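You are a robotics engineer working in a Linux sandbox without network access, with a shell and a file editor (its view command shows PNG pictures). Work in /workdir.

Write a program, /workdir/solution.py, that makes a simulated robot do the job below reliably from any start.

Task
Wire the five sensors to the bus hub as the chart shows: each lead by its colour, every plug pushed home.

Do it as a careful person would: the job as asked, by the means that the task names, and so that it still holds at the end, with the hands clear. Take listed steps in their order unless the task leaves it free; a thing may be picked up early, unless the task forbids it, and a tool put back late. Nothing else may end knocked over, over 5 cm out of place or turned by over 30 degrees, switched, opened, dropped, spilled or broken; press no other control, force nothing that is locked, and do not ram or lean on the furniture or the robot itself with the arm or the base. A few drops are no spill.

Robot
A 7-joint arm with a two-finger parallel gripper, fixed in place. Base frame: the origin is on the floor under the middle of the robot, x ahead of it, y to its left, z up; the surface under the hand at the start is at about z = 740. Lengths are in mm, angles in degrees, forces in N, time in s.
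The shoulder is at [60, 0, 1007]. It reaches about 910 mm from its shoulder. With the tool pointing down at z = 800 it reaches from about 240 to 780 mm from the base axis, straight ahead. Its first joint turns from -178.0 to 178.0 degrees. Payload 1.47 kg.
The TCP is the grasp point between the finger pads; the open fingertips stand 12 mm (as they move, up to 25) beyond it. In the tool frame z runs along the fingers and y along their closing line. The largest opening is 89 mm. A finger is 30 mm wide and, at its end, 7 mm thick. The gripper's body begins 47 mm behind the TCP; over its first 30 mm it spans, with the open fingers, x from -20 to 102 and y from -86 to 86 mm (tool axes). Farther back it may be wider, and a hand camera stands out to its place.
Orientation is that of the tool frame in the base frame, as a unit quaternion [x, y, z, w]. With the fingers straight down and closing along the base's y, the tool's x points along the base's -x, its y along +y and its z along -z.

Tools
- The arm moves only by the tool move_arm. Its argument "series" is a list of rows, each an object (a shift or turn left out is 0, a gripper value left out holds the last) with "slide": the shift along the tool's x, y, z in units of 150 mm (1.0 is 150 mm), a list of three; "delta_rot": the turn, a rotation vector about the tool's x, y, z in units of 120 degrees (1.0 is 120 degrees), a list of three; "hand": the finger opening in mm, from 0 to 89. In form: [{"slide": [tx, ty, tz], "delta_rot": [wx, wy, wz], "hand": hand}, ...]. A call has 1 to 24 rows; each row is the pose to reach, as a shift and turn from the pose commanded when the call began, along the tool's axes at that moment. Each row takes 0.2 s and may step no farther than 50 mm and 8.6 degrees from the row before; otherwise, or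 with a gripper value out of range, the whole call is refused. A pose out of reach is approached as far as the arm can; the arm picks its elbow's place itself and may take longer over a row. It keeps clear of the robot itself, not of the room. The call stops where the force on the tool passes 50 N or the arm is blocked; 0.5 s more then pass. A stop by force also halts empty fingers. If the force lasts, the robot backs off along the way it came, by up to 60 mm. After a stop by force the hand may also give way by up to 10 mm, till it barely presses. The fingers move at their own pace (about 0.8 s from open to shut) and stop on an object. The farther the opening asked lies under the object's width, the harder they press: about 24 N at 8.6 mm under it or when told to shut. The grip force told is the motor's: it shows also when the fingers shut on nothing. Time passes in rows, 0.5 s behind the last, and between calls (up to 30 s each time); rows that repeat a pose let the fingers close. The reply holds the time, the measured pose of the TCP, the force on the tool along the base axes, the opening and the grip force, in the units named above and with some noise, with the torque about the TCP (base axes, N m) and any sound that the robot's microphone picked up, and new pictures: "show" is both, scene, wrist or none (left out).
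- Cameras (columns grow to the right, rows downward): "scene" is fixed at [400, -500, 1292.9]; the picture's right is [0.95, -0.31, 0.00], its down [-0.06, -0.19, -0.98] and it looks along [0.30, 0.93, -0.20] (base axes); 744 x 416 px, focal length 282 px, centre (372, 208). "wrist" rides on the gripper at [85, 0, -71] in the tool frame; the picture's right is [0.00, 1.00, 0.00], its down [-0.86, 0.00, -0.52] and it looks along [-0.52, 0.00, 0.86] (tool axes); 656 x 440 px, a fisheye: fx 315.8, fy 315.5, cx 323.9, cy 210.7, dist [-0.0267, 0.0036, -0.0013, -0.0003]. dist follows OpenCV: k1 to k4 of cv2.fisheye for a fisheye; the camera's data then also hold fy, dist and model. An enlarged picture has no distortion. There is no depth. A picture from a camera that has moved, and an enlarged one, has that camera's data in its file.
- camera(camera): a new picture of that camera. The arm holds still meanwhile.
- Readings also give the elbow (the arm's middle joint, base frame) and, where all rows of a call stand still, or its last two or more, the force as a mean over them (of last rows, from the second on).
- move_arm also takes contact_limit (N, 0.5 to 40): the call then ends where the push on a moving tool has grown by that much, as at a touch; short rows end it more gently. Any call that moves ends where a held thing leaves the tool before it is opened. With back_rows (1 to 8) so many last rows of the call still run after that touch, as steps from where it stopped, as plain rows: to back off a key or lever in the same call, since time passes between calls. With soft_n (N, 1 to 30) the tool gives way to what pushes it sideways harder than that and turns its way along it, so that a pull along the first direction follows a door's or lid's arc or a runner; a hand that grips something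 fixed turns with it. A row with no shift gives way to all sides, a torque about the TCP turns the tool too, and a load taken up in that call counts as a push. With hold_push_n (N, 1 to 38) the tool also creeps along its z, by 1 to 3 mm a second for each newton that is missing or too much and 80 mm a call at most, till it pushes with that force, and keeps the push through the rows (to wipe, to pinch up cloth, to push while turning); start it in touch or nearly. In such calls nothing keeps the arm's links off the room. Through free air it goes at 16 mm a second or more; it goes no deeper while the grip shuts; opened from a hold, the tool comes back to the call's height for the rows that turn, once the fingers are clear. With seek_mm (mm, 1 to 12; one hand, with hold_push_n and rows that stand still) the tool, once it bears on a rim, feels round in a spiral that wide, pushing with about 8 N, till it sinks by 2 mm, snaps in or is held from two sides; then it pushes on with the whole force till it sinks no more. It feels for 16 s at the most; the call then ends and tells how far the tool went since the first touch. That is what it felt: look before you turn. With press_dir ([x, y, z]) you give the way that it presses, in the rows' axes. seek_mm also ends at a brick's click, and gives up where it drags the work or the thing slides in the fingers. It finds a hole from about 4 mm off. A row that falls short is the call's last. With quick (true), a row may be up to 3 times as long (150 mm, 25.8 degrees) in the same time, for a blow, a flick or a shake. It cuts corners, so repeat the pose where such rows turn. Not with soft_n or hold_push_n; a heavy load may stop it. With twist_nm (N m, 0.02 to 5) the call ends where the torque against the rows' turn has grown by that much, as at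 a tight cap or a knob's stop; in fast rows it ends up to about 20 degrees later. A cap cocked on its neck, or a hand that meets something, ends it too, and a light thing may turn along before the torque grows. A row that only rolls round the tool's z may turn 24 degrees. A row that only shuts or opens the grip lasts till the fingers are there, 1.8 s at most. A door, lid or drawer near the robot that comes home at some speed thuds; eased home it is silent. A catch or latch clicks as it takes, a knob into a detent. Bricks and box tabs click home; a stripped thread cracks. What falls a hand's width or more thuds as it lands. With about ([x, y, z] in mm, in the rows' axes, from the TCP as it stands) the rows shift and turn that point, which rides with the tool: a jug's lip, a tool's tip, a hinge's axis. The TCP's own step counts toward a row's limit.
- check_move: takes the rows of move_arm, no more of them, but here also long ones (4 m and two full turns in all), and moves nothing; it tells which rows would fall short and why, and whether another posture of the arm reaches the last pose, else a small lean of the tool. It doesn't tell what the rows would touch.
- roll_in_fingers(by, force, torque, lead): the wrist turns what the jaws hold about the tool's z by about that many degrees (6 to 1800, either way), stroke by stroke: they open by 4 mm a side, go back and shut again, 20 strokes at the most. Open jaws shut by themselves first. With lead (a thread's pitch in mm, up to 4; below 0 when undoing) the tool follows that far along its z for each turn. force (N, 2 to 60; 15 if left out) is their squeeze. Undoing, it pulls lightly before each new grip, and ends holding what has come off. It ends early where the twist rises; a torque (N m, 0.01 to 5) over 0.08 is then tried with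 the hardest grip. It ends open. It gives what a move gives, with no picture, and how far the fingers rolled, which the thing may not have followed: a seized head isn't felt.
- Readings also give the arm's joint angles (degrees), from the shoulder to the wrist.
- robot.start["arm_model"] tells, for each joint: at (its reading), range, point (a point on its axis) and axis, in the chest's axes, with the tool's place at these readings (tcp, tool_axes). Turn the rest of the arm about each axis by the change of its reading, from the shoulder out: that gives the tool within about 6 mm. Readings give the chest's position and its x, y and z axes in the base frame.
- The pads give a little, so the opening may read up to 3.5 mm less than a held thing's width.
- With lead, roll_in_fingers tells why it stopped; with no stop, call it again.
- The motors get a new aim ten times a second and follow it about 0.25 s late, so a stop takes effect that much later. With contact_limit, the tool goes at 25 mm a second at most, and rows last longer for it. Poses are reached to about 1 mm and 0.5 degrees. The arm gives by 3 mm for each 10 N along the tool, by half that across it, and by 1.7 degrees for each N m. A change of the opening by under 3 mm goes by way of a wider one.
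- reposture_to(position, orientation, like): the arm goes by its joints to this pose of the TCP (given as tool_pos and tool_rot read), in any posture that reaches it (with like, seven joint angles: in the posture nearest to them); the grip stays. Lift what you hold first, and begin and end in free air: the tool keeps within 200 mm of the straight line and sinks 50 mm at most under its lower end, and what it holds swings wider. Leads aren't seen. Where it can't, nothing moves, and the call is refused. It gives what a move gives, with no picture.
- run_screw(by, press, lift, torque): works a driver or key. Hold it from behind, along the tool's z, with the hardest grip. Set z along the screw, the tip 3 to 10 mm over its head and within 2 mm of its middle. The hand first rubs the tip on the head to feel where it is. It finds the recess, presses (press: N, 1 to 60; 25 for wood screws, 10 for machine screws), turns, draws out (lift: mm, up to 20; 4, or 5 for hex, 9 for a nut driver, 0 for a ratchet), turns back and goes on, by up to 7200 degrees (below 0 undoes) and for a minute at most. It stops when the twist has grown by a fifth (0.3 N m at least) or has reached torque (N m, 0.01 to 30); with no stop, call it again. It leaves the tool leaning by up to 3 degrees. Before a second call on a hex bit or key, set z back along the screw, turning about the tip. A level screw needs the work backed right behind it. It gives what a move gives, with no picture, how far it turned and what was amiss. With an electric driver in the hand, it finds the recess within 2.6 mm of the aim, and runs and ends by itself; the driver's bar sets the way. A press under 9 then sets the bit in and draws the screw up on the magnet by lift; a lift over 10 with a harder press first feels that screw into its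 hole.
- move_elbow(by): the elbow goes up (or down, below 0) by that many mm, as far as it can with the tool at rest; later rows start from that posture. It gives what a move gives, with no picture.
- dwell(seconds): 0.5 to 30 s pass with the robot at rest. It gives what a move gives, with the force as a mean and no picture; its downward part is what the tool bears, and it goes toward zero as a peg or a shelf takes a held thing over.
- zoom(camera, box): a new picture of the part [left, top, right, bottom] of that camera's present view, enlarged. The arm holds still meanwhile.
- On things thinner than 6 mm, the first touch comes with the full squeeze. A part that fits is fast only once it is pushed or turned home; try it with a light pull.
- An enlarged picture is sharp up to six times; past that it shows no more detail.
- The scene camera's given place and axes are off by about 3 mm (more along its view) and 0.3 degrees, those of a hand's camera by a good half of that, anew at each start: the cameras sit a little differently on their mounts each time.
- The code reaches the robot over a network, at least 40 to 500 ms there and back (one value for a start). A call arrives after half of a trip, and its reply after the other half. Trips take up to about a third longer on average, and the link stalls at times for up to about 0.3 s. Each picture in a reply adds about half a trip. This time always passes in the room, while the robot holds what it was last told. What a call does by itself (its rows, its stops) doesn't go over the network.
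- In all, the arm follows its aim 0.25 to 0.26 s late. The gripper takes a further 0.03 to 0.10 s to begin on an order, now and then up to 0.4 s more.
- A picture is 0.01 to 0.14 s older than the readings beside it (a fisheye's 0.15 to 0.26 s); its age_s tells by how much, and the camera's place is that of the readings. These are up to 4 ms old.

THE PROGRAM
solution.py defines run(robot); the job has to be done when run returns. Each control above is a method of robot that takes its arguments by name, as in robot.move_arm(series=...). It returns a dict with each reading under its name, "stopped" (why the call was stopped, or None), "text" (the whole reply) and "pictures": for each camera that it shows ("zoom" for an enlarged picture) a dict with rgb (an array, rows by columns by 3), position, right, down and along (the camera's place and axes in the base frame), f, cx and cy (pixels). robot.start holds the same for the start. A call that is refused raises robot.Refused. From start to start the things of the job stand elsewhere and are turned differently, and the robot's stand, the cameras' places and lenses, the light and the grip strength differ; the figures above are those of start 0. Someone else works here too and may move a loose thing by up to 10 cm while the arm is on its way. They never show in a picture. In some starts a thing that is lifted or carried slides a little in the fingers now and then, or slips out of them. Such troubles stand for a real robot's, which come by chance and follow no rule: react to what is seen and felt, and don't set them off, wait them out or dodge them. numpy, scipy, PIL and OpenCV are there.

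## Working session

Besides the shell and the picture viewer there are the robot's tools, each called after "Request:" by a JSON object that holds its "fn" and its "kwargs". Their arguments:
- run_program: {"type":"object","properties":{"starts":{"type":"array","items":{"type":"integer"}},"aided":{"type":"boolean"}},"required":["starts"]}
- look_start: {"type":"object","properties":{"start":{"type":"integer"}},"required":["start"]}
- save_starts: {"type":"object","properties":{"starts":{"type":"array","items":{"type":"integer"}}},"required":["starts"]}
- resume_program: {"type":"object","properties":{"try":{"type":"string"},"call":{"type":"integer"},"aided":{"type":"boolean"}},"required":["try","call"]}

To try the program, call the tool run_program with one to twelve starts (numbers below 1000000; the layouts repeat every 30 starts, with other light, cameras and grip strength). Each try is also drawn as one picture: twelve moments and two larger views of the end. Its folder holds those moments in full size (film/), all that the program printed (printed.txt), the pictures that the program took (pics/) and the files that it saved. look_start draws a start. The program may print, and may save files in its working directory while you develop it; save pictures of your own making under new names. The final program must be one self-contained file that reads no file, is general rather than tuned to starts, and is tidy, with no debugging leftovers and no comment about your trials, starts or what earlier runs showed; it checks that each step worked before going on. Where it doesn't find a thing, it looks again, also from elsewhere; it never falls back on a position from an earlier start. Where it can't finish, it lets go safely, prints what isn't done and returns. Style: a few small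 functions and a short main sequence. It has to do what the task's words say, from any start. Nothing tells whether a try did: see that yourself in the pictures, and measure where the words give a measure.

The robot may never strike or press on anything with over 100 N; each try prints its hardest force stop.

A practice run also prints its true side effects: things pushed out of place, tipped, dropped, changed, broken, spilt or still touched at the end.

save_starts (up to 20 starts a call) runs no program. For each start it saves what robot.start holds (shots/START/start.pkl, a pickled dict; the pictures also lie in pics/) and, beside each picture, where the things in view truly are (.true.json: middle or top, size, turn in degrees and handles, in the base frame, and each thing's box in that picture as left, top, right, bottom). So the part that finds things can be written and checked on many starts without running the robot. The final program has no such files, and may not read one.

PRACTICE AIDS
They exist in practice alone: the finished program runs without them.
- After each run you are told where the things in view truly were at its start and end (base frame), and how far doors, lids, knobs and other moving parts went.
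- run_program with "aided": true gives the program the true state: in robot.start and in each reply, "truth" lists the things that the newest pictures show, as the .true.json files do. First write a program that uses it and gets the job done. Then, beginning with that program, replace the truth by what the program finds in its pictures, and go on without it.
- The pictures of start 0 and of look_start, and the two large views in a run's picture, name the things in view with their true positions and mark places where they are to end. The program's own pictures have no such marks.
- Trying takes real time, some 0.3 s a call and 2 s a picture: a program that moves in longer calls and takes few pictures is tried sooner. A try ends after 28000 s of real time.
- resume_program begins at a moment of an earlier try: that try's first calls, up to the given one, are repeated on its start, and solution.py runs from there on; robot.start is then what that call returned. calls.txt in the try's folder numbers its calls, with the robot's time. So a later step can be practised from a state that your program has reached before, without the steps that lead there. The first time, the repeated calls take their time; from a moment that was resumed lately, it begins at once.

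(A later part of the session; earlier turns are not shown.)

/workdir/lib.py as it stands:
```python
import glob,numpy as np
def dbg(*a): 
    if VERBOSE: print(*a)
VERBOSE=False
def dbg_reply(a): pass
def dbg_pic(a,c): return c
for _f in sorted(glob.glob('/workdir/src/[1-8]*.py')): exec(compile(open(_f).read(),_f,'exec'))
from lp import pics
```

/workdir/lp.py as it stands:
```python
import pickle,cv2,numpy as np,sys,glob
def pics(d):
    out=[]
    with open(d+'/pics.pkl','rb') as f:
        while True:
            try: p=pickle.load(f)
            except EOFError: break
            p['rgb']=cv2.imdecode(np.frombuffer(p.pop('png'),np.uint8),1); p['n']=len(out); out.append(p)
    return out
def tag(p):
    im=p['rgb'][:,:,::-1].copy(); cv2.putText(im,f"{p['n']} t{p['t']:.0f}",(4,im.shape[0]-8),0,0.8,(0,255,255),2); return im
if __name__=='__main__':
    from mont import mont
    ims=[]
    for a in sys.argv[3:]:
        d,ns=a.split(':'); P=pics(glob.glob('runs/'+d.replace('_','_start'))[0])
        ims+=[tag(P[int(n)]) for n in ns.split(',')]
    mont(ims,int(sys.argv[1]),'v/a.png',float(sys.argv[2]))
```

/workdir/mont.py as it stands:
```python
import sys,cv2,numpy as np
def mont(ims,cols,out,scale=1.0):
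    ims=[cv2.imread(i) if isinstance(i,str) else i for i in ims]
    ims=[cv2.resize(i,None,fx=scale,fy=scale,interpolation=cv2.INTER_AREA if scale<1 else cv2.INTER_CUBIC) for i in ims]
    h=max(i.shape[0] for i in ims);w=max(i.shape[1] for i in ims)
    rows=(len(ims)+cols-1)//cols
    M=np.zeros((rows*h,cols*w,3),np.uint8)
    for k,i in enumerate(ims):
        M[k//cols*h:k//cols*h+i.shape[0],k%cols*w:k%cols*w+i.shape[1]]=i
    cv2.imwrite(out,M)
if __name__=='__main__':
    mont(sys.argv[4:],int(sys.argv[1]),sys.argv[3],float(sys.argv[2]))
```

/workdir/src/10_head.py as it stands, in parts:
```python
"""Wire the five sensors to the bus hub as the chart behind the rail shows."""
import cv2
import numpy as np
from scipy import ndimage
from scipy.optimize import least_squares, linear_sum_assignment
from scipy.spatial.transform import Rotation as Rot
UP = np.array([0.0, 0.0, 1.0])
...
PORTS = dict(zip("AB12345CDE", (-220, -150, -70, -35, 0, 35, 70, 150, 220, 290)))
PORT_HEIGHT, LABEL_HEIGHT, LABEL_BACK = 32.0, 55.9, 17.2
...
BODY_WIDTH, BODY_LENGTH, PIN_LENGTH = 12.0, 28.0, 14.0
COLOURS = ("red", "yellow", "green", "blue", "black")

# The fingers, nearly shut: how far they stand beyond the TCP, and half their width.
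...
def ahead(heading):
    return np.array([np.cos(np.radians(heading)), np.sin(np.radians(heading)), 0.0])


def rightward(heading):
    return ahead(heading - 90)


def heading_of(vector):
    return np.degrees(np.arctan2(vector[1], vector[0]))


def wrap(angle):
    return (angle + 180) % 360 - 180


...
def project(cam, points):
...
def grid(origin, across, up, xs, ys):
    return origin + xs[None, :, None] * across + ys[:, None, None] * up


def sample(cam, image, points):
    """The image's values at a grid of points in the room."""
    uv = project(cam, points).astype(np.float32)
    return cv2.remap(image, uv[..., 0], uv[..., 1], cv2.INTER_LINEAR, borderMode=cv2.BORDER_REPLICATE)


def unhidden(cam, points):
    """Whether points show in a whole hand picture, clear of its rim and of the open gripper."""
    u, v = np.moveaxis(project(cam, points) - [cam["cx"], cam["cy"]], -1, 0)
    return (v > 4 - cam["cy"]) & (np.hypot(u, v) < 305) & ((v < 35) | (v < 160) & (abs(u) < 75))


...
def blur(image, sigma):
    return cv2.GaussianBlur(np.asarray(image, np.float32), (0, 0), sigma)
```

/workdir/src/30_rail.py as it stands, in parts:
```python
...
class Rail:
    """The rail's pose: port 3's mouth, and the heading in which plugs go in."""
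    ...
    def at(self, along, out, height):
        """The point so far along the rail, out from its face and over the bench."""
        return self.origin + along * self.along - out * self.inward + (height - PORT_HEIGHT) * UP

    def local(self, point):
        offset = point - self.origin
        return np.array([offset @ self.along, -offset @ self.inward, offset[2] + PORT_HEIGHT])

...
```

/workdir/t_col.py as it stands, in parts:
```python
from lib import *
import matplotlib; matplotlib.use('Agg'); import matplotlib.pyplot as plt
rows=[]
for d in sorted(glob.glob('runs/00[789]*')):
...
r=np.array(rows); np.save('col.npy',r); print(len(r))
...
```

View /workdir/v/a.png

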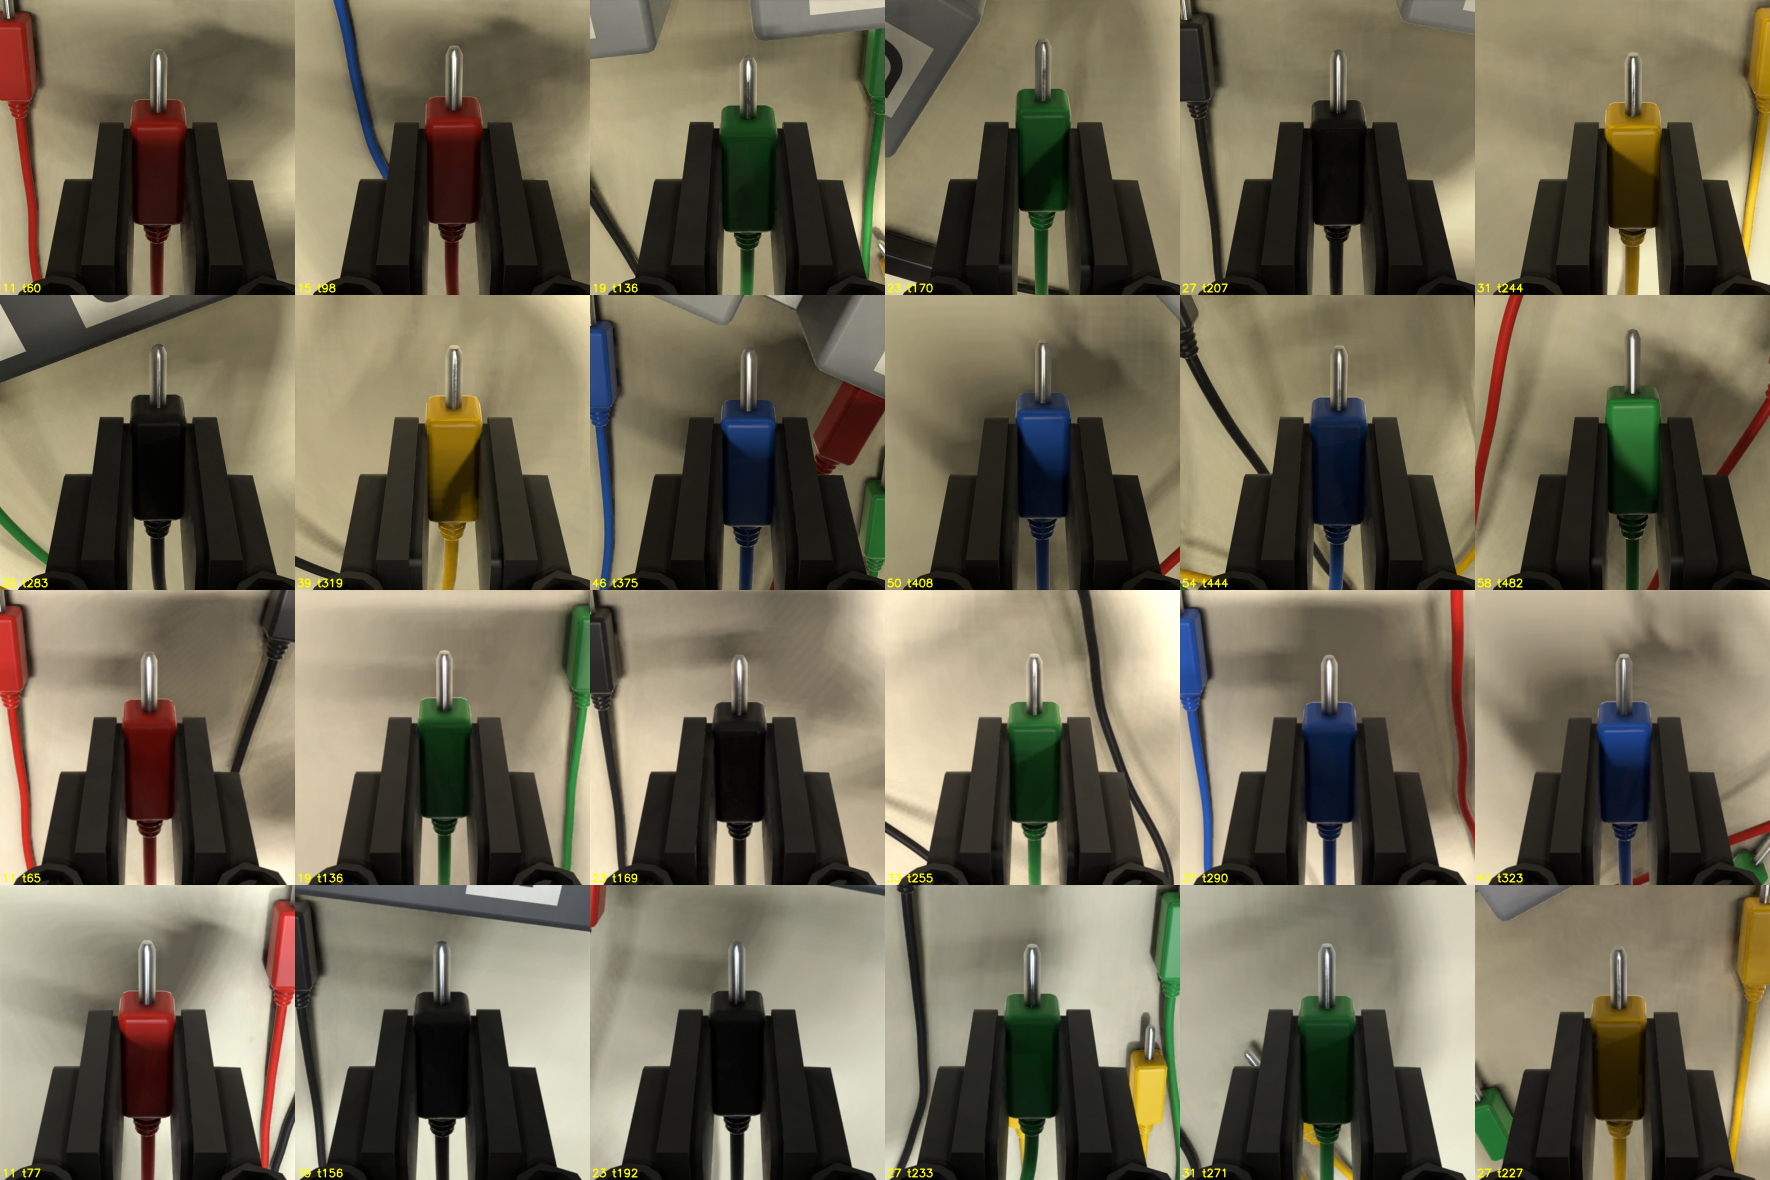

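```bash
cd /workdir && python - <<'E'
s=open('t_col.py').read()
s=s.replace("import matplotlib; matplotlib.use('Agg'); import matplotlib.pyplot as plt\n","")
s=s[:s.index("f,ax=")]+'''
k=r[:,0].astype(int)
L=np.log((r[:,1:4]+12)/(r[:,7:10]+12)); x=L[:,0]-L[:,1]; y=(L[:,0]+L[:,1])/2-L[:,2]
for i,c in enumerate(COLOURS):
    m=k==i; q=lambda v:np.percentile(v[m],[0,2,50,98,100]).round(2)
    print(c,m.sum(),'x',q(x),'y',q(y),'hue',q((np.degrees(np.arctan2(y,x))+90)%360-90).round(),'sat',q(np.hypot(x,y)),'l',q(L.mean(1)))
B=np.log((r[:,7:10]+12)/(r[:,4:7]+12)); print(np.percentile(np.c_[B[:,0]-B[:,1],(B[:,0]+B[:,1])/2-B[:,2]],[0,2,50,98,100],axis=0).round(2).T)
'''
open('t_col.py','w').write(s)
E
python t_col.py
```

```text
626
red 95 x [0.56 0.57 1.02 1.24 1.27] y [0.17 0.2  0.53 0.69 0.69] hue [17. 19. 27. 30. 31.] sat [0.59 0.61 1.15 1.42 1.45] l [-0.93 -0.91 -0.67 -0.24 -0.1 ]
yellow 145 x [-0.13 -0.03  0.11  0.15  0.16] y [0.29 0.31 0.75 1.68 1.75] hue [ 79.  79.  85.  96. 101.] sat [0.3  0.31 0.76 1.68 1.75] l [-0.84 -0.55 -0.19 -0.03 -0.02]
green 127 x [-0.98 -0.96 -0.75 -0.36 -0.12] y [-0.36 -0.07  0.03  0.11  0.14] hue [170. 171. 177. 189. 217.] sat [0.15 0.36 0.75 0.96 0.98] l [-0.93 -0.79 -0.64 -0.2  -0.17]
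blue 126 x [-0.71 -0.68 -0.52  0.07  0.95] y [-1.14 -1.11 -0.92 -0.5   0.5 ] hue [-44. 131. 241. 249. 252.] sat [0.52 0.69 1.02 1.29 1.34] l [-0.98 -0.67 -0.54 -0.17 -0.16]
black 133 x [-0.16 -0.12 -0.03  0.    0.01] y [-0.19 -0.18 -0.14 -0.07  0.02] hue [-90. -89. 259. 268. 270.] sat [0.02 0.08 0.14 0.18 0.19] l [-1.4  -1.33 -1.03 -0.41 -0.4 ]
[[-0.34 -0.11  0.    0.14  0.54]
 [-0.26 -0.11  0.    0.15  0.66]]
```

```bash
cd /workdir && cat > src/40_see.py <<'E'

# ---------------------------------------------------------------- colours, the chart and the plugs

Plug = namedtuple("Plug", "score middle heading")


def colour_maps(cam, distance):
    """How strongly each pixel shows each colour (0 to 1), against the pale ground about so far away."""
    image = np.log(blur(cam["rgb"], 0.6) + 12)
    span = int(20 * cam["f"] / distance) * 2 + 1
    ground = cv2.morphologyEx(blur(image, 1), cv2.MORPH_CLOSE, np.ones((span, span)))
    red, green, blue = np.moveaxis(image - ground, -1, 0)
    chroma = (red - green) + 1j * ((red + green) / 2 - blue)
    maps = {"black": -(red + green + blue) / 3 - 0.15 - 2 * np.maximum(abs(chroma) - 0.22, 0)}
    for colour, hue in HUES.items():
        turned = chroma * np.exp(-1j * np.radians(hue))
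        maps[colour] = turned.real - 1.2 * abs(turned.imag) - 0.05
    return {colour: np.clip(shown / 0.55, 0, 1).astype(np.float32) for colour, shown in maps.items()}


def read_chart(cam, rail):
    """Each colour's two ports, left one first, by the wires under the chart's boxes; None if unclear."""
    up = UP * np.cos(np.radians(CHART_LEAN)) + rail.inward * np.sin(np.radians(CHART_LEAN))
    row = rail.at(*CHART_WIRES)
    if not unhidden(cam, row + np.outer([-190, 190], rail.along)).all():
        return None
    maps = colour_maps(cam, np.linalg.norm(row - cam["position"]))
    places = CHART_SCALE * (np.array(list(PORTS.values())) - CHART_WIRES[0])
    wires = np.array([[sample(cam, maps[colour], grid(row, rail.along, up, places + shift, np.arange(-5, 6.0))).mean(0)
                       for colour in COLOURS] for shift in np.arange(-10, 10.5, 0.5)])
    wires = wires[wires.sum((1, 2)).argmax()]
    dbg('wires', np.sort(wires, 0)[-2:])  #DBG
    wiring = {colour: [port for port, shown in zip(PORTS, wires.T) if shown.argmax() == index and shown.max() > 0.3]
              for index, colour in enumerate(COLOURS)}
    return wiring if all(sorted(map(str.isdigit, ports)) == [False, True] for ports in wiring.values()) else None


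def plug_outline(x, y, smear):
    """A plug's picture about its body's middle (x to its right, y to its pin), seen with its top shifted by smear."""
    inside = np.maximum(abs(x) - np.interp(y, (-26, -14), (2, 4)), y)
    for part in (-1, -0.5, 0, 0.5, 1):
        body = np.maximum(abs(x - part * smear[0]) - BODY_WIDTH / 2, abs(y - part * smear[1]) - BODY_LENGTH / 2)
        inside = np.minimum(inside, body)
    return np.clip(0.5 - inside / 1.5, 0, 1).astype(np.float32)


def match_plug(cam, shown, middle, headings, reach, res, front=32):
    """The best fit of a plug's outline to a colour map, within reach of middle."""
    xs, ys = np.arange(-14, 14.1, res), np.arange(-42, front + 0.1, res)
    steps = np.arange(-reach, reach + 0.1, res)
    sight = middle - cam["position"]
    best = Plug(0.0, middle, headings[0])
    for heading in headings:
        across, forward = rightward(heading), ahead(heading)
        outline = plug_outline(*np.meshgrid(xs, ys), np.array([across, forward]) @ sight / sight[2] * BODY_WIDTH / 2)
        points = grid(middle, across, forward, xs[0] - reach + res * np.arange(len(xs) + len(steps) - 1),
                      ys[0] - reach + res * np.arange(len(ys) + len(steps) - 1))
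        patch = sample(cam, shown, points)
        _, score, _, (i, j) = cv2.minMaxLoc(cv2.matchTemplate(patch, outline, cv2.TM_CCOEFF_NORMED))
        if score > best.score and np.average(patch[j:j + len(ys), i:i + len(xs)], weights=outline) > 0.25:
            best = Plug(score, middle + steps[i] * across + steps[j] * forward, heading)
    return best


def loose_plugs(cam, shown, rail, region, ignored, res):
    """The plugs of one colour map that lie on the bench in a region (left, right, near, far), best first."""
    points = grid(rail.at(0, 0, BODY_WIDTH / 2), rail.along, -rail.inward,
                  np.arange(*region[:2], 2.0), np.arange(max(region[2], 8), region[3], 2.0))
    bulk = blur(sample(cam, shown, points) * unhidden(cam, points), 2.2)
    peaks = np.argwhere((bulk == ndimage.maximum_filter(bulk, 5)) & (bulk > 0.25))
    found = []
    for peak in sorted(map(tuple, peaks), key=lambda peak: -bulk[peak])[:8]:
        rough = match_plug(cam, shown, points[peak], np.arange(0, 360, 12), 9, 1.5)
        if rough.score > 0.45:
            found.append(match_plug(cam, shown, rough.middle, rough.heading + np.arange(-9, 9.1, 1.5), 3, res))
    return [plug for plug in found if plug.score > 0.55 and not any(
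        np.linalg.norm(np.cross(plug.middle - cam["position"], other - cam["position"]))
        < 9 * np.linalg.norm(plug.middle - cam["position"]) for other in ignored)]


def distinct(plugs):
    kept = []
    for plug in sorted(plugs, key=lambda plug: -plug.score):
        if all(np.linalg.norm(plug.middle - other.middle) > 10 for other in kept):
            kept.append(plug)
    return kept
E
python - <<'E'
s=open('/workdir/src/10_head.py').read()
s=s.replace("import cv2\n","from collections import namedtuple\n\nimport cv2\n").replace(", linear_sum_assignment","")
s=s.replace('''COLOURS = ("red", "yellow", "green", "blue", "black")
''','''HUES = {"red": 27, "yellow": 85, "green": 177, "blue": 241}
COLOURS = (*HUES, "black")

# The chart draws the rail to scale; the middle of the row of wires under its boxes, by the rail.
CHART_WIRES, CHART_LEAN, CHART_SCALE = (35, -161, 202), 28, 0.68
''')
s=s.replace("(v < 35) | (v < 160) & (abs(u) < 75))","(v < 22) | (v < 110) & (abs(u) > 175))")
open('/workdir/src/10_head.py','w').write(s)
E
cat > t_see.py <<'E'
import lib,sys,time
from lib import *
E={'survey':[],'close':[]}
for d in sorted(glob.glob(sys.argv[1])):
    P=pics(d); rail=Rail(*P[-1]['rail'])
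    lib.VERBOSE=True; print(d,read_chart([p for p in P if p['rail']][0],rail)); lib.VERBOSE=False
    def truth(ps,c):
        T=[]
        for p in ps:
            for t in p['truth']:
                if t['name']==c+' plug':
                    m=np.array(t['centre'])-7*ahead(t['yaw']+90)
                    if all(np.linalg.norm(m-q[0])>4 for q in T): T.append((m,t['yaw']+90))
        return T
    last=None;t0=time.time();cnt=0
    for n in range(8,len(P)-1):
        if not all(p.get('model')=='fisheye' and p['pos'][2]>980 for p in P[n:n+2]): continue
        key=[tuple(t['centre']) for t in P[n]['truth']]
        if key==last: continue
        last=key;cnt+=1
        maps=[colour_maps(p,330) for p in P[n:n+2]]
        for c in COLOURS:
            T=truth(P[n:n+2],c); up=[m for m,h in T if m[2]>765]; T=[t for t in T if t[0][2]<=765]
            F=distinct([f for p,m in zip(P[n:n+2],maps) for f in loose_plugs(p,m[c],rail,(-400,460,8,320),up,1.0)])
            for m,h in T:
                f=min(F[:len(T)],key=lambda f:np.linalg.norm(f.middle-m)) if F else None
                if f is None or np.linalg.norm(f.middle-m)>5 or abs(wrap(f.heading-h))>12: print('  miss',n,c,rail.local(m).round(),round(wrap(h-rail.heading)),[(round(f.score,2),rail.local(f.middle)[:2].round().tolist(),round(wrap(f.heading-rail.heading))) for f in F])
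                else: E['survey'].append((COLOURS.index(c),f.score,(f.middle-m)@rightward(h),(f.middle-m)@ahead(h),wrap(f.heading-h),F[len(T)].score if len(F)>len(T) else 0))
        if n+2<len(P) and P[n+2].get('model')=='fisheye':
            p=P[n+2]; h=heading_of(p['axes'][:,1])+90; aim=p['pos']+50*ahead(h); aim[2]=rail.bench+6
            c,(m,h)=min(((c,t) for c in COLOURS for t in truth([p],c) if t[0][2]<765),key=lambda x:np.linalg.norm(x[1][0]-aim))
            l=rail.local(m); F=distinct(loose_plugs(p,colour_maps(p,190)[c],rail,(l[0]-25,l[0]+25,l[1]-25,l[1]+25),[t[0] for t in truth([p],c) if t[0][2]>765],0.5))
            f=min(F,key=lambda f:np.linalg.norm(f.middle-m)) if F else None
            if f is None or np.linalg.norm(f.middle-m)>3.5 or abs(wrap(f.heading-h))>6: print('  close miss',n+2,c,l.round(),round(wrap(h-rail.heading)),[(round(f.score,2),rail.local(f.middle)[:2].round().tolist(),round(wrap(f.heading-rail.heading))) for f in F])
            else: E['close'].append((COLOURS.index(c),f.score,(f.middle-m)@rightward(h),(f.middle-m)@ahead(h),wrap(f.heading-h),0))
    print('  time',(time.time()-t0)/max(cnt,1))
for k,e in E.items():
    e=np.array(e)
    for i,c in enumerate(COLOURS):
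        x=e[e[:,0]==i]
        if len(x): print(k,c,len(x),'score',np.percentile(x[:,1],[0,10,50]).round(2),'err',x[:,2:5].mean(0).round(1),x[:,2:5].std(0).round(1),'false',x[:,5].max().round(2))
E
python t_see.py 'runs/009*'
```

```text
wires [[0.335731   0.         0.         0.         0.05555582 0.
  0.         0.         0.         0.        ]
 [0.5002496  1.         1.         1.         0.7900877  1.
  1.         1.         0.9998968  0.97692263]]
runs/009_start30 {'red': ['B', '1'], 'yellow': ['2', 'D'], 'green': ['A', '3'], 'blue': ['4', 'E'], 'black': ['5', 'C']}
  miss 32 black [65. 24.  6.] -22 [(0.89, [-380.0, 240.0], -135), (0.85, [64.0, 28.0], -21), (0.7, [-344.0, 143.0], -9), (0.6, [-33.0, -3.0], 171), (0.57, [-169.0, 40.0], 27)]
  close miss 34 black [65. 24.  6.] -22 [(0.75, [61.0, 34.0], -22)]
  time 4.068631819316319
wires [[4.3094528e-01 0.0000000e+00 0.0000000e+00 0.0000000e+00 6.0399011e-02
  0.0000000e+00 0.0000000e+00 0.0000000e+00 0.0000000e+00 6.0673865e-05]
 [4.5142671e-01 9.9996066e-01 1.0000000e+00 9.9693036e-01 7.3314768e-01
  1.0000000e+00 1.0000000e+00 1.0000000e+00 9.8855841e-01 7.7406120e-01]]
runs/009_start31 None
  time 4.213702890608046
wires [[2.9958212e-01 0.0000000e+00 0.0000000e+00 0.0000000e+00 2.1712723e-01
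  0.0000000e+00 0.0000000e+00 0.0000000e+00 0.0000000e+00 9.4855780e-04]
 [6.0458416e-01 9.9032903e-01 9.9440569e-01 9.9401754e-01 5.8282995e-01
  9.4113183e-01 1.0000000e+00 1.0000000e+00 8.4614372e-01 6.1865598e-01]]
runs/009_start33 None
  miss 16 yellow [205. 151.   6.] -15 [(0.92, [253.0, 167.0], -16), (0.88, [206.0, 157.0], -16)]
  miss 20 yellow [205. 151.   6.] -15 [(0.92, [252.0, 167.0], -15), (0.88, [206.0, 157.0], -16), (0.75, [-411.0, 160.0], 105)]
  miss 34 black [-22.  25.   6.] 19 [(0.89, [-375.0, 238.0], 47), (0.86, [-21.0, 28.0], 20), (0.71, [33.0, 233.0], -109), (0.69, [-344.0, 143.0], -7), (0.66, [19.0, 122.0], 21), (0.63, [-67.0, -2.0], 11), (0.59, [64.0, 210.0], -150)]
  miss 38 black [-22.  25.   6.] 19 [(0.89, [-377.0, 239.0], 47), (0.84, [-21.0, 27.0], 20), (0.7, [-344.0, 144.0], -9), (0.68, [33.0, 233.0], -112), (0.63, [19.0, 125.0], -153), (0.62, [-67.0, -3.0], 12), (0.59, [3.0, -3.0], -19), (0.58, [61.0, 205.0], -154), (0.56, [53.0, 191.0], -147)]
  miss 42 black [-22.  25.   6.] 19 [(0.89, [-376.0, 238.0], 47), (0.86, [-21.0, 27.0], 20), (0.7, [-343.0, 143.0], -7), (0.66, [4.0, 222.0], 72), (0.62, [-67.0, -3.0], 12), (0.62, [17.0, 117.0], 20), (0.61, [23.0, 131.0], 30), (0.57, [61.0, 205.0], -154), (0.56, [26.0, 230.0], -117), (0.55, [43.0, 174.0], -151)]
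  miss 48 black [-21.  25.   6.] 20 [(0.89, [-376.0, 238.0], 48), (0.85, [-20.0, 28.0], 21), (0.71, [-343.0, 143.0], -4), (0.67, [14.0, 108.0], -153), (0.65, [4.0, 223.0], 72), (0.62, [-67.0, -2.0], 12), (0.6, [61.0, 206.0], -154), (0.57, [38.0, -2.0], -166), (0.57, [44.0, 173.0], -148), (0.55, [1.0, -3.0], -157)]
  miss 51 black [-21.  25.   6.] 20 [(0.89, [-376.0, 238.0], 47), (0.86, [-20.0, 28.0], 21), (0.71, [-344.0, 143.0], -7), (0.65, [4.0, 222.0], 72), (0.64, [14.0, 108.0], -153), (0.63, [-67.0, -2.0], 12), (0.59, [61.0, 206.0], -154), (0.58, [37.0, -2.0], -171), (0.57, [1.0, -2.0], -159)]
  miss 54 yellow [205. 151.   6.] -15 [(0.92, [253.0, 166.0], -15), (0.88, [206.0, 157.0], -16), (0.76, [-411.0, 160.0], 105)]
  miss 54 black [-22.  25.   6.] 21 [(0.89, [-377.0, 239.0], -133), (0.86, [-20.0, 29.0], 21), (0.71, [-343.0, 144.0], -7), (0.64, [14.0, 107.0], -151), (0.62, [2.0, 221.0], 71), (0.62, [-67.0, -2.0], 12), (0.61, [5.0, -4.0], -16), (0.61, [62.0, 205.0], -154), (0.58, [9.0, 89.0], -154), (0.58, [44.0, 172.0], -150)]
  miss 57 black [-22.  25.   6.] 21 [(0.89, [-377.0, 240.0], 174), (0.87, [-20.0, 28.0], 21), (0.72, [-343.0, 143.0], -9), (0.65, [2.0, 220.0], 71), (0.63, [14.0, 106.0], -151), (0.63, [61.0, 205.0], -154), (0.62, [-67.0, -2.0], 12), (0.61, [5.0, -2.0], -12), (0.6, [25.0, 126.0], 26)]
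  close miss 59 black [-22.  25.   6.] 21 [(0.75, [-20.0, 29.0], 21)]
  miss 60 black [-22.  25.   6.] 21 [(0.89, [-376.0, 238.0], 47), (0.84, [-21.0, 27.0], 21), (0.72, [-344.0, 143.0], -7), (0.65, [14.0, 105.0], -151), (0.63, [3.0, 220.0], 71), (0.61, [62.0, 205.0], -154), (0.61, [-67.0, -3.0], 11), (0.61, [5.0, -2.0], -12), (0.6, [26.0, 125.0], 24), (0.58, [44.0, 171.0], -150)]
  close miss 62 black [-22.  25.   6.] 21 [(0.78, [-21.0, 28.0], 23)]
  miss 63 black [-22.  25.   6.] 21 [(0.89, [-377.0, 239.0], 42), (0.84, [-21.0, 27.0], 23), (0.7, [-344.0, 142.0], -4), (0.67, [5.0, 219.0], -129), (0.65, [14.0, 104.0], -150), (0.63, [-67.0, -2.0], 12), (0.63, [62.0, 205.0], -154), (0.59, [44.0, 171.0], -150), (0.59, [38.0, -3.0], -165), (0.57, [6.0, 0.0], 170)]
  miss 66 black [-22.  25.   6.] 22 [(0.89, [-376.0, 238.0], 47), (0.84, [-21.0, 27.0], 23), (0.7, [-344.0, 143.0], -4), (0.63, [15.0, 104.0], -150), (0.62, [63.0, 206.0], -153), (0.62, [-66.0, -3.0], 12), (0.59, [14.0, 226.0], 131), (0.59, [45.0, 171.0], -150), (0.59, [38.0, -3.0], -168), (0.57, [2.0, -1.0], -157)]
  close miss 68 black [-22.  25.   6.] 22 [(0.74, [-20.0, 29.0], 23)]
  time 3.619615302366369
wires [[4.2537373e-01 0.0000000e+00 0.0000000e+00 0.0000000e+00 1.7542912e-02
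  0.0000000e+00 0.0000000e+00 0.0000000e+00 0.0000000e+00 1.2968073e-04]
 [4.3911359e-01 9.9796069e-01 1.0000000e+00 1.0000000e+00 7.1056610e-01
  1.0000000e+00 1.0000000e+00 1.0000000e+00 9.2405248e-01 6.8767381e-01]]
runs/009_start43 {'red': ['B', '1'], 'yellow': ['2', 'D'], 'green': ['A', '3'], 'blue': ['4', 'E'], 'black': ['5', 'C']}
  miss 8 black [23. 29.  6.] 8 [(0.96, [-23.0, 36.0], 8), (0.89, [-379.0, 239.0], -138), (0.89, [24.0, 31.0], 6), (0.71, [-344.0, 143.0], -9), (0.67, [143.0, 120.0], -177), (0.64, [190.0, 122.0], -175), (0.56, [6.0, 230.0], -169)]
  miss 28 yellow [151. 140.   6.] 3 [(0.72, [139.0, 148.0], -3)]
  miss 32 yellow [151. 140.   6.] 4 [(0.74, [140.0, 148.0], -4), (0.65, [-411.0, 158.0], -78)]
  miss 35 yellow [151. 140.   6.] 4 [(0.73, [142.0, 147.0], -7), (0.66, [-412.0, 158.0], -76)]
  miss 38 yellow [153. 140.   6.] 3 [(0.75, [142.0, 147.0], -9), (0.64, [-412.0, 159.0], -76)]
  close miss 40 yellow [138. 146.   6.] -4 [(0.76, [154.0, 141.0], 3)]
  miss 41 yellow [151. 140.   6.] 4 [(0.74, [141.0, 146.0], -9), (0.66, [-412.0, 158.0], -76), (0.57, [131.0, 232.0], 173)]
  miss 44 yellow [153. 140.   6.] 4 [(0.75, [140.0, 146.0], -4), (0.65, [-412.0, 158.0], -75)]
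  miss 47 yellow [153. 139.   6.] 3 [(0.76, [142.0, 145.0], -9)]
  miss 50 yellow [153. 139.   6.] 3 [(0.76, [143.0, 144.0], -10), (0.65, [-412.0, 158.0], -76), (0.61, [129.0, 250.0], 174)]
  miss 53 yellow [155. 140.   6.] 2 [(0.77, [143.0, 144.0], -10), (0.66, [-412.0, 159.0], -78)]
  miss 56 yellow [155. 140.   6.] 2 [(0.79, [143.0, 144.0], -7), (0.64, [-412.0, 158.0], -76)]
  miss 59 yellow [155. 140.   6.] 2 [(0.78, [144.0, 143.0], -9), (0.65, [-412.0, 158.0], -76)]
  miss 62 yellow [158. 140.   6.] 1 [(0.78, [145.0, 143.0], -7)]
  time 3.2030818883110497
survey red 15 score [0.96 0.96 0.97] err [ 0.1 -0.6 -0.2] [0.7 1.2 1. ] false 0.86
survey yellow 90 score [0.72 0.78 0.92] err [ 1.2 -1.2 -1.6] [1.6 1.5 1.7] false 0.79
survey green 100 score [0.83 0.91 0.93] err [ 0.3 -0.5 -0. ] [1.  1.4 1.1] false 0.69
survey blue 111 score [0.87 0.91 0.93] err [ 0.2 -0.6  1.1] [0.7 1.2 0.8] false 0.64
survey black 52 score [0.89 0.94 0.95] err [ 1.  -0.7 -0. ] [0.7 1.5 0.7] false 0.89
close red 8 score [0.96 0.97 0.98] err [ 0.1 -1.5 -0.1] [0.6 1.  0.6] false 0.0
close yellow 13 score [0.73 0.75 0.77] err [ 1.  -1.   0.4] [0.7 0.6 0.4] false 0.0
close green 19 score [0.89 0.93 0.94] err [ 0.3 -1.  -0.2] [0.9 1.  0.6] false 0.0
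close blue 8 score [0.95 0.96 0.97] err [ 0.2 -1.8 -0.1] [0.8 1.  0.6] false 0.0
close black 12 score [0.75 0.76 0.83] err [ 0.5 -1.5  0.4] [0.8 1.8 0.6] false 0.0
```

```bash
cd /workdir && cat > vm.py <<'E'
import sys
from lib import *
from mont import mont
ims=[]
COL=dict(red=(0,0,255),yellow=(0,255,255),green=(0,255,0),blue=(255,100,0),black=(255,255,255))
for a in sys.argv[2:]:
    d,ns=a.split(':'); P=pics('runs/'+d.replace('_','_start'))
    for n in ns.split(','):
        p=P[int(n)]; M=colour_maps(p,p['position'][2]-740)
        v=sum(M[c][...,None]*np.array(COL[c]) for c in COLOURS).clip(0,255).astype(np.uint8)
        ims.append(np.vstack([p['rgb'][:250,:,::-1],v[:250]]))
mont(ims,3,'v/a.png',float(sys.argv[1]))
E
python vm.py 0.95 009_33:7,17,38,59 009_30:34 009_43:40
```

```text
(no output)
```

View /workdir/v/a.png

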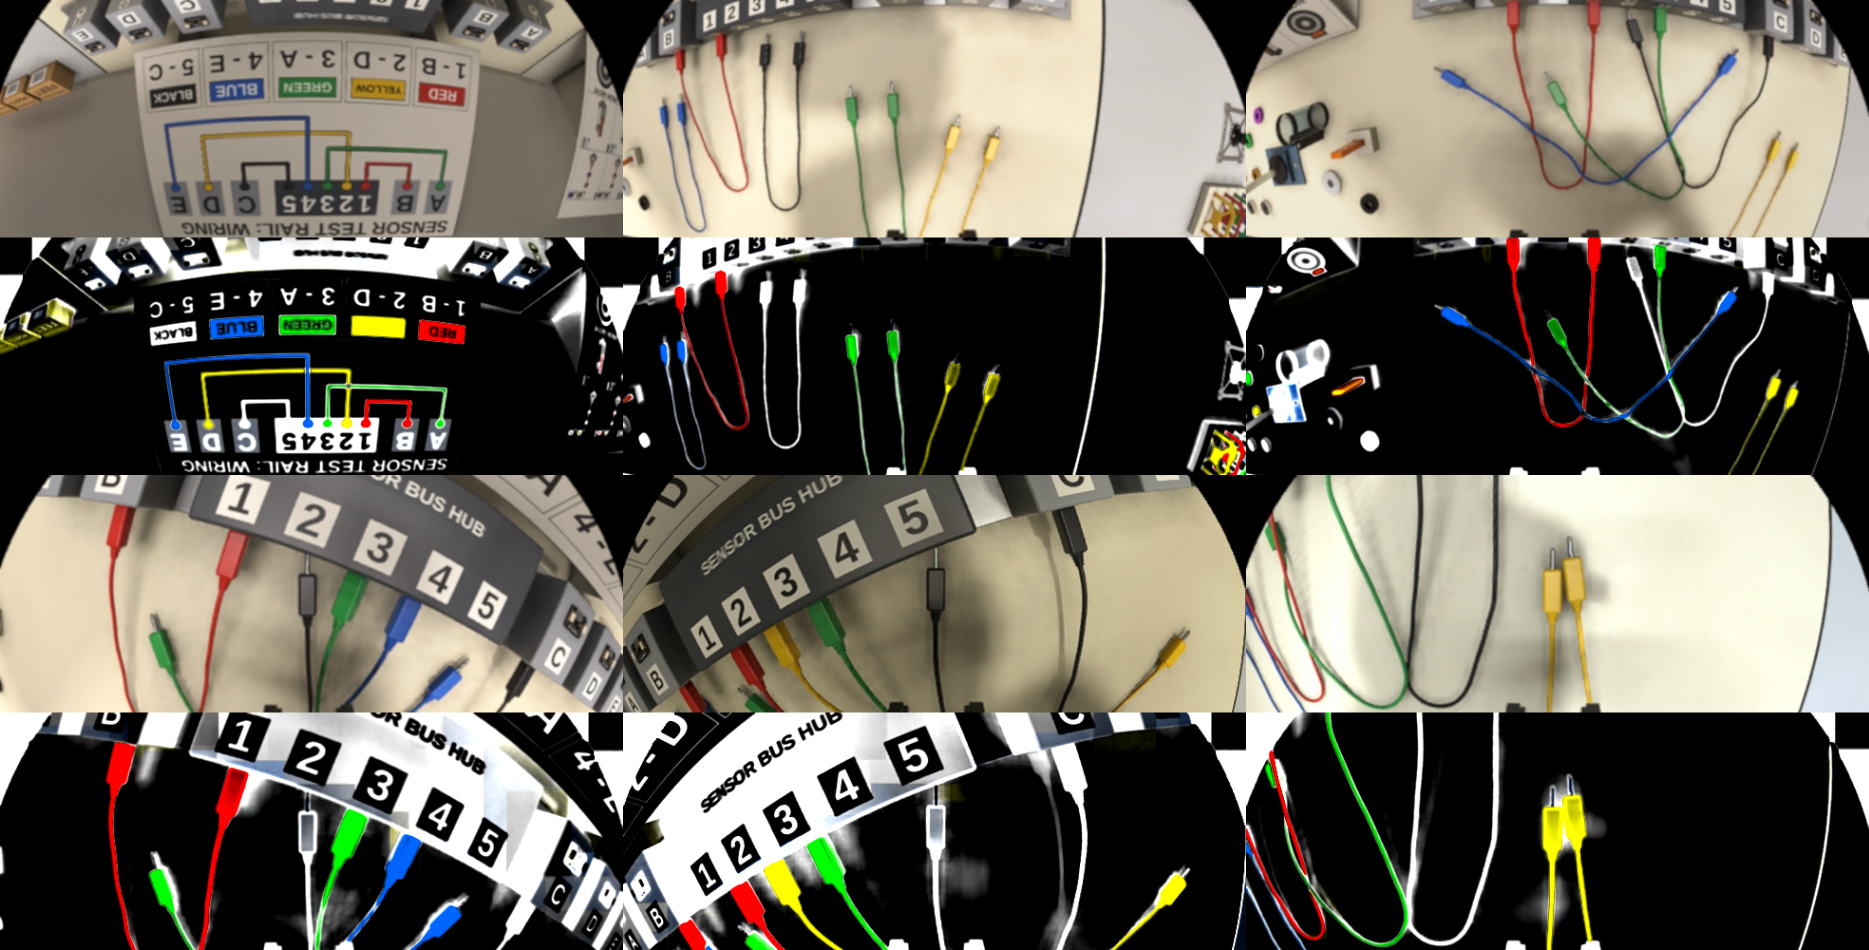

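```bash
cd /workdir && python - <<'E'
s=open('src/40_see.py').read()
a=s.index('    maps = {"black"'); b=s.index('def read_chart')
s=s[:a]+'''    maps = {}
    for colour, hue in HUES.items():
        turned = chroma * np.exp(-1j * np.radians(hue))
        maps[colour] = turned.real - 1.2 * abs(turned.imag) - 0.05
    maps["black"] = -(red + green + blue) / 3 - 0.2 - 3 * np.maximum(np.max(list(maps.values()), 0) - 0.08, 0)
    return {colour: np.clip(shown / 0.55, 0, 1).astype(np.float32) for colour, shown in maps.items()}


'''+s[b:]
a=s.index('def loose_plugs'); b=s.index('def distinct')
s=s[:a]+'''def paint_out(cam, shown, middle, heading, size):
    """Clear a box in the room, of this length, width and height, from a colour map."""
    corners = (np.array(list(np.ndindex(2, 2, 2))) - 0.5) * size @ [ahead(heading), rightward(heading), UP]
    cv2.fillConvexPoly(shown, cv2.convexHull(project(cam, middle + corners).round().astype(np.int32)), 0)


def trace_cable(cam, shown, plug, steps):
    """Points along a plug's cable in steps of 8 mm, with the plug-ward heading and the colour's strength at each."""
    point, heading, trace = plug.middle - 26 * ahead(plug.heading) - 2 * UP, plug.heading, []
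    for _ in range(steps):
        turns = np.arange(-21, 22, 3)
        rays = point - np.array([ahead(heading + turn) for turn in turns])[:, None] * np.arange(4, 17, 2)[:, None]
        strength = sample(cam, shown, rays).mean(1)
        best = np.argmax(strength - abs(turns) / 150)
        point, heading = rays[best, 2], heading + 0.7 * turns[best]
        trace.append((point, heading, strength[best]))
    return trace


def loose_plugs(cam, shown, rail, region, res):
    """The plugs of one colour map that lie on the bench in a region (left, right, near, far)."""
    shown, found = shown.copy(), []
    for along in range(-250, 330, 20):
        paint_out(cam, shown, rail.at(along, -45, 28), rail.heading, (92, 22, 58))
        paint_out(cam, shown, rail.at(along, 0, 2), rail.heading, (18, 22, 4))
    points = grid(rail.at(0, 0, BODY_WIDTH / 2), rail.along, -rail.inward,
                  np.arange(*region[:2], 2.0), np.arange(*region[2:], 2.0))
    open_view = unhidden(cam, points)
    for _ in range(8):
        bulk = blur(sample(cam, shown, points) * open_view, 2.2)
        if bulk.max() < 0.25:
            break
        peak = points[np.unravel_index(bulk.argmax(), bulk.shape)]
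        plug = match_plug(cam, shown, peak, np.arange(0, 360, 12), 9, 1.5)
        plug = match_plug(cam, shown, plug.middle, plug.heading + np.arange(-9, 9.1, 1.5), 3, res)
        tail = np.mean([strength for *_, strength in trace_cable(cam, shown, plug, 6)])
        if plug.score - max(0.25 - tail, 0) * 1.5 > 0.66:
            found.append(plug)
            paint_out(cam, shown, plug.middle, plug.heading, (BODY_LENGTH, BODY_WIDTH, BODY_WIDTH - 2))
        else:
            open_view &= np.linalg.norm(points - peak, axis=-1) > 14
    return found


def plug_at_port(cam, shown, rail, port):
    """How far the plug in a port stands out from home, by its body's rear end; None if there is none."""
    plug = match_plug(cam, shown, rail.at(PORTS[port], BODY_LENGTH / 2 + 5, PORT_HEIGHT), [rail.heading], 9, 0.5, front=-2)
    along, out, _ = rail.local(plug.middle)
    dbg('port', port, plug.score, along - PORTS[port], out - BODY_LENGTH / 2)  #DBG
    return out - BODY_LENGTH / 2 if plug.score > 0.7 and abs(along - PORTS[port]) < 3 else None


'''+s[b:]
open('src/40_see.py','w').write(s)
s=open('t_see.py').read()
s=s.replace("lib.VERBOSE=True; print","print").replace("; lib.VERBOSE=False","")
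s=s.replace("            F=distinct([f for p,m in zip(P[n:n+2],maps) for f in loose_plugs(p,m[c],rail,(-400,460,8,320),up,1.0)])","""            for u in up:
                port=min(PORTS,key=lambda q:abs(PORTS[q]-rail.local(u)[0])); k=int(PORTS[port]>35)
                g=plug_at_port(P[n+k],maps[k][c],rail,port)
                if g is None: print('  port miss',n,c,port)
                else: E['port'].append((COLOURS.index(c),1,0,g-(rail.local(u)[1]-14),g,0))
            for u in up:
                for p,m in zip(P[n:n+2],maps): paint_out(p,m[c],u,rail.heading,(40,14,14))
            F=distinct([f for p,m in zip(P[n:n+2],maps) for f in loose_plugs(p,m[c],rail,(-400,460,8,320),1.0)])""").replace("E={","E={'port':[],")
s=s.replace("[t[0] for t in truth([p],c) if t[0][2]>765],0.5","0.5").replace("for f in F])\n                else: E['survey']","for f in F[:3]])\n                else: E['survey']")
open('t_see.py','w').write(s)
E
python t_see.py 'runs/009*' | cut -c1-170
```

```text
runs/009_start30 {'red': ['B', '1'], 'yellow': ['2', 'D'], 'green': ['A', '3'], 'blue': ['4', 'E'], 'black': ['5', 'C']}
  time 6.8869951622826715
runs/009_start31 {'red': ['B', '1'], 'yellow': ['2', 'D'], 'green': ['A', '3'], 'blue': ['4', 'E'], 'black': ['5', 'C']}
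  time 6.186892363760206
runs/009_start33 None
  miss 16 yellow [205. 151.   6.] -15 [(0.92, [253.0, 167.0], -16), (0.88, [206.0, 157.0], -16)]
  miss 20 yellow [205. 151.   6.] -15 [(0.92, [253.0, 166.0], -15), (0.88, [206.0, 157.0], -16)]
  port miss 48 green 3
  close miss 50 black [-21.  25.   6.] 20 [(0.87, [-20.0, 29.0], 21)]
  close miss 53 black [-21.  25.   6.] 20 [(0.87, [-20.0, 29.0], 21)]
  miss 54 yellow [205. 151.   6.] -15 [(0.92, [253.0, 166.0], -16), (0.88, [206.0, 157.0], -16)]
  close miss 56 black [-22.  25.   6.] 21 [(0.86, [-20.0, 29.0], 21)]
  close miss 59 black [-22.  25.   6.] 21 [(0.85, [-20.0, 29.0], 21)]
  close miss 68 black [-22.  25.   6.] 22 [(0.84, [-20.0, 29.0], 23)]
  time 5.017188759411082
runs/009_start43 {'red': ['B', '1'], 'yellow': ['2', 'D'], 'green': ['A', '3'], 'blue': ['4', 'E'], 'black': ['5', 'C']}
  time 5.135016329148236
port red 117 score [1. 1. 1.] err [ 0.  -0.4 -1. ] [0.  1.3 0.4] false 0.0
port yellow 27 score [1. 1. 1.] err [ 0.  -0.9 -1.4] [0.  1.3 0.4] false 0.0
port green 31 score [1. 1. 1.] err [ 0.  -1.3 -2.1] [0.  1.5 0.8] false 0.0
port blue 21 score [1. 1. 1.] err [ 0.  -0.7 -1.5] [0.  1.5 0.5] false 0.0
port black 68 score [1. 1. 1.] err [ 0.  -0.  -0.4] [0.  1.8 0.9] false 0.0
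survey red 15 score [0.96 0.96 0.97] err [ 0.2 -0.6 -0.3] [0.7 1.3 1. ] false 0.86
survey yellow 102 score [0.72 0.79 0.92] err [ 1.1 -1.2 -1.2] [1.5 1.5 1.9] false 0.72
survey green 100 score [0.83 0.91 0.93] err [ 0.3 -0.5 -0. ] [1.  1.4 1.1] false 0.68
survey blue 111 score [0.87 0.91 0.93] err [ 0.2 -0.6  1.1] [0.7 1.2 0.8] false 0.0
survey black 64 score [0.9  0.93 0.95] err [ 0.9 -1.  -0.1] [0.7 1.5 0.8] false 0.89
close red 8 score [0.96 0.97 0.98] err [ 0.1 -1.5 -0.1] [0.6 1.  0.6] false 0.0
close yellow 14 score [0.73 0.75 0.77] err [ 1.  -1.   0.4] [0.6 0.5 0.5] false 0.0
close green 19 score [0.89 0.93 0.94] err [ 0.4 -0.9 -0.2] [0.9 1.  0.6] false 0.0
close blue 8 score [0.95 0.96 0.97] err [ 0.2 -1.9 -0.1] [0.8 1.  0.6] false 0.0
close black 11 score [0.88 0.89 0.9 ] err [ 0.8 -1.  -0.1] [0.7 1.7 0.5] false 0.0
```

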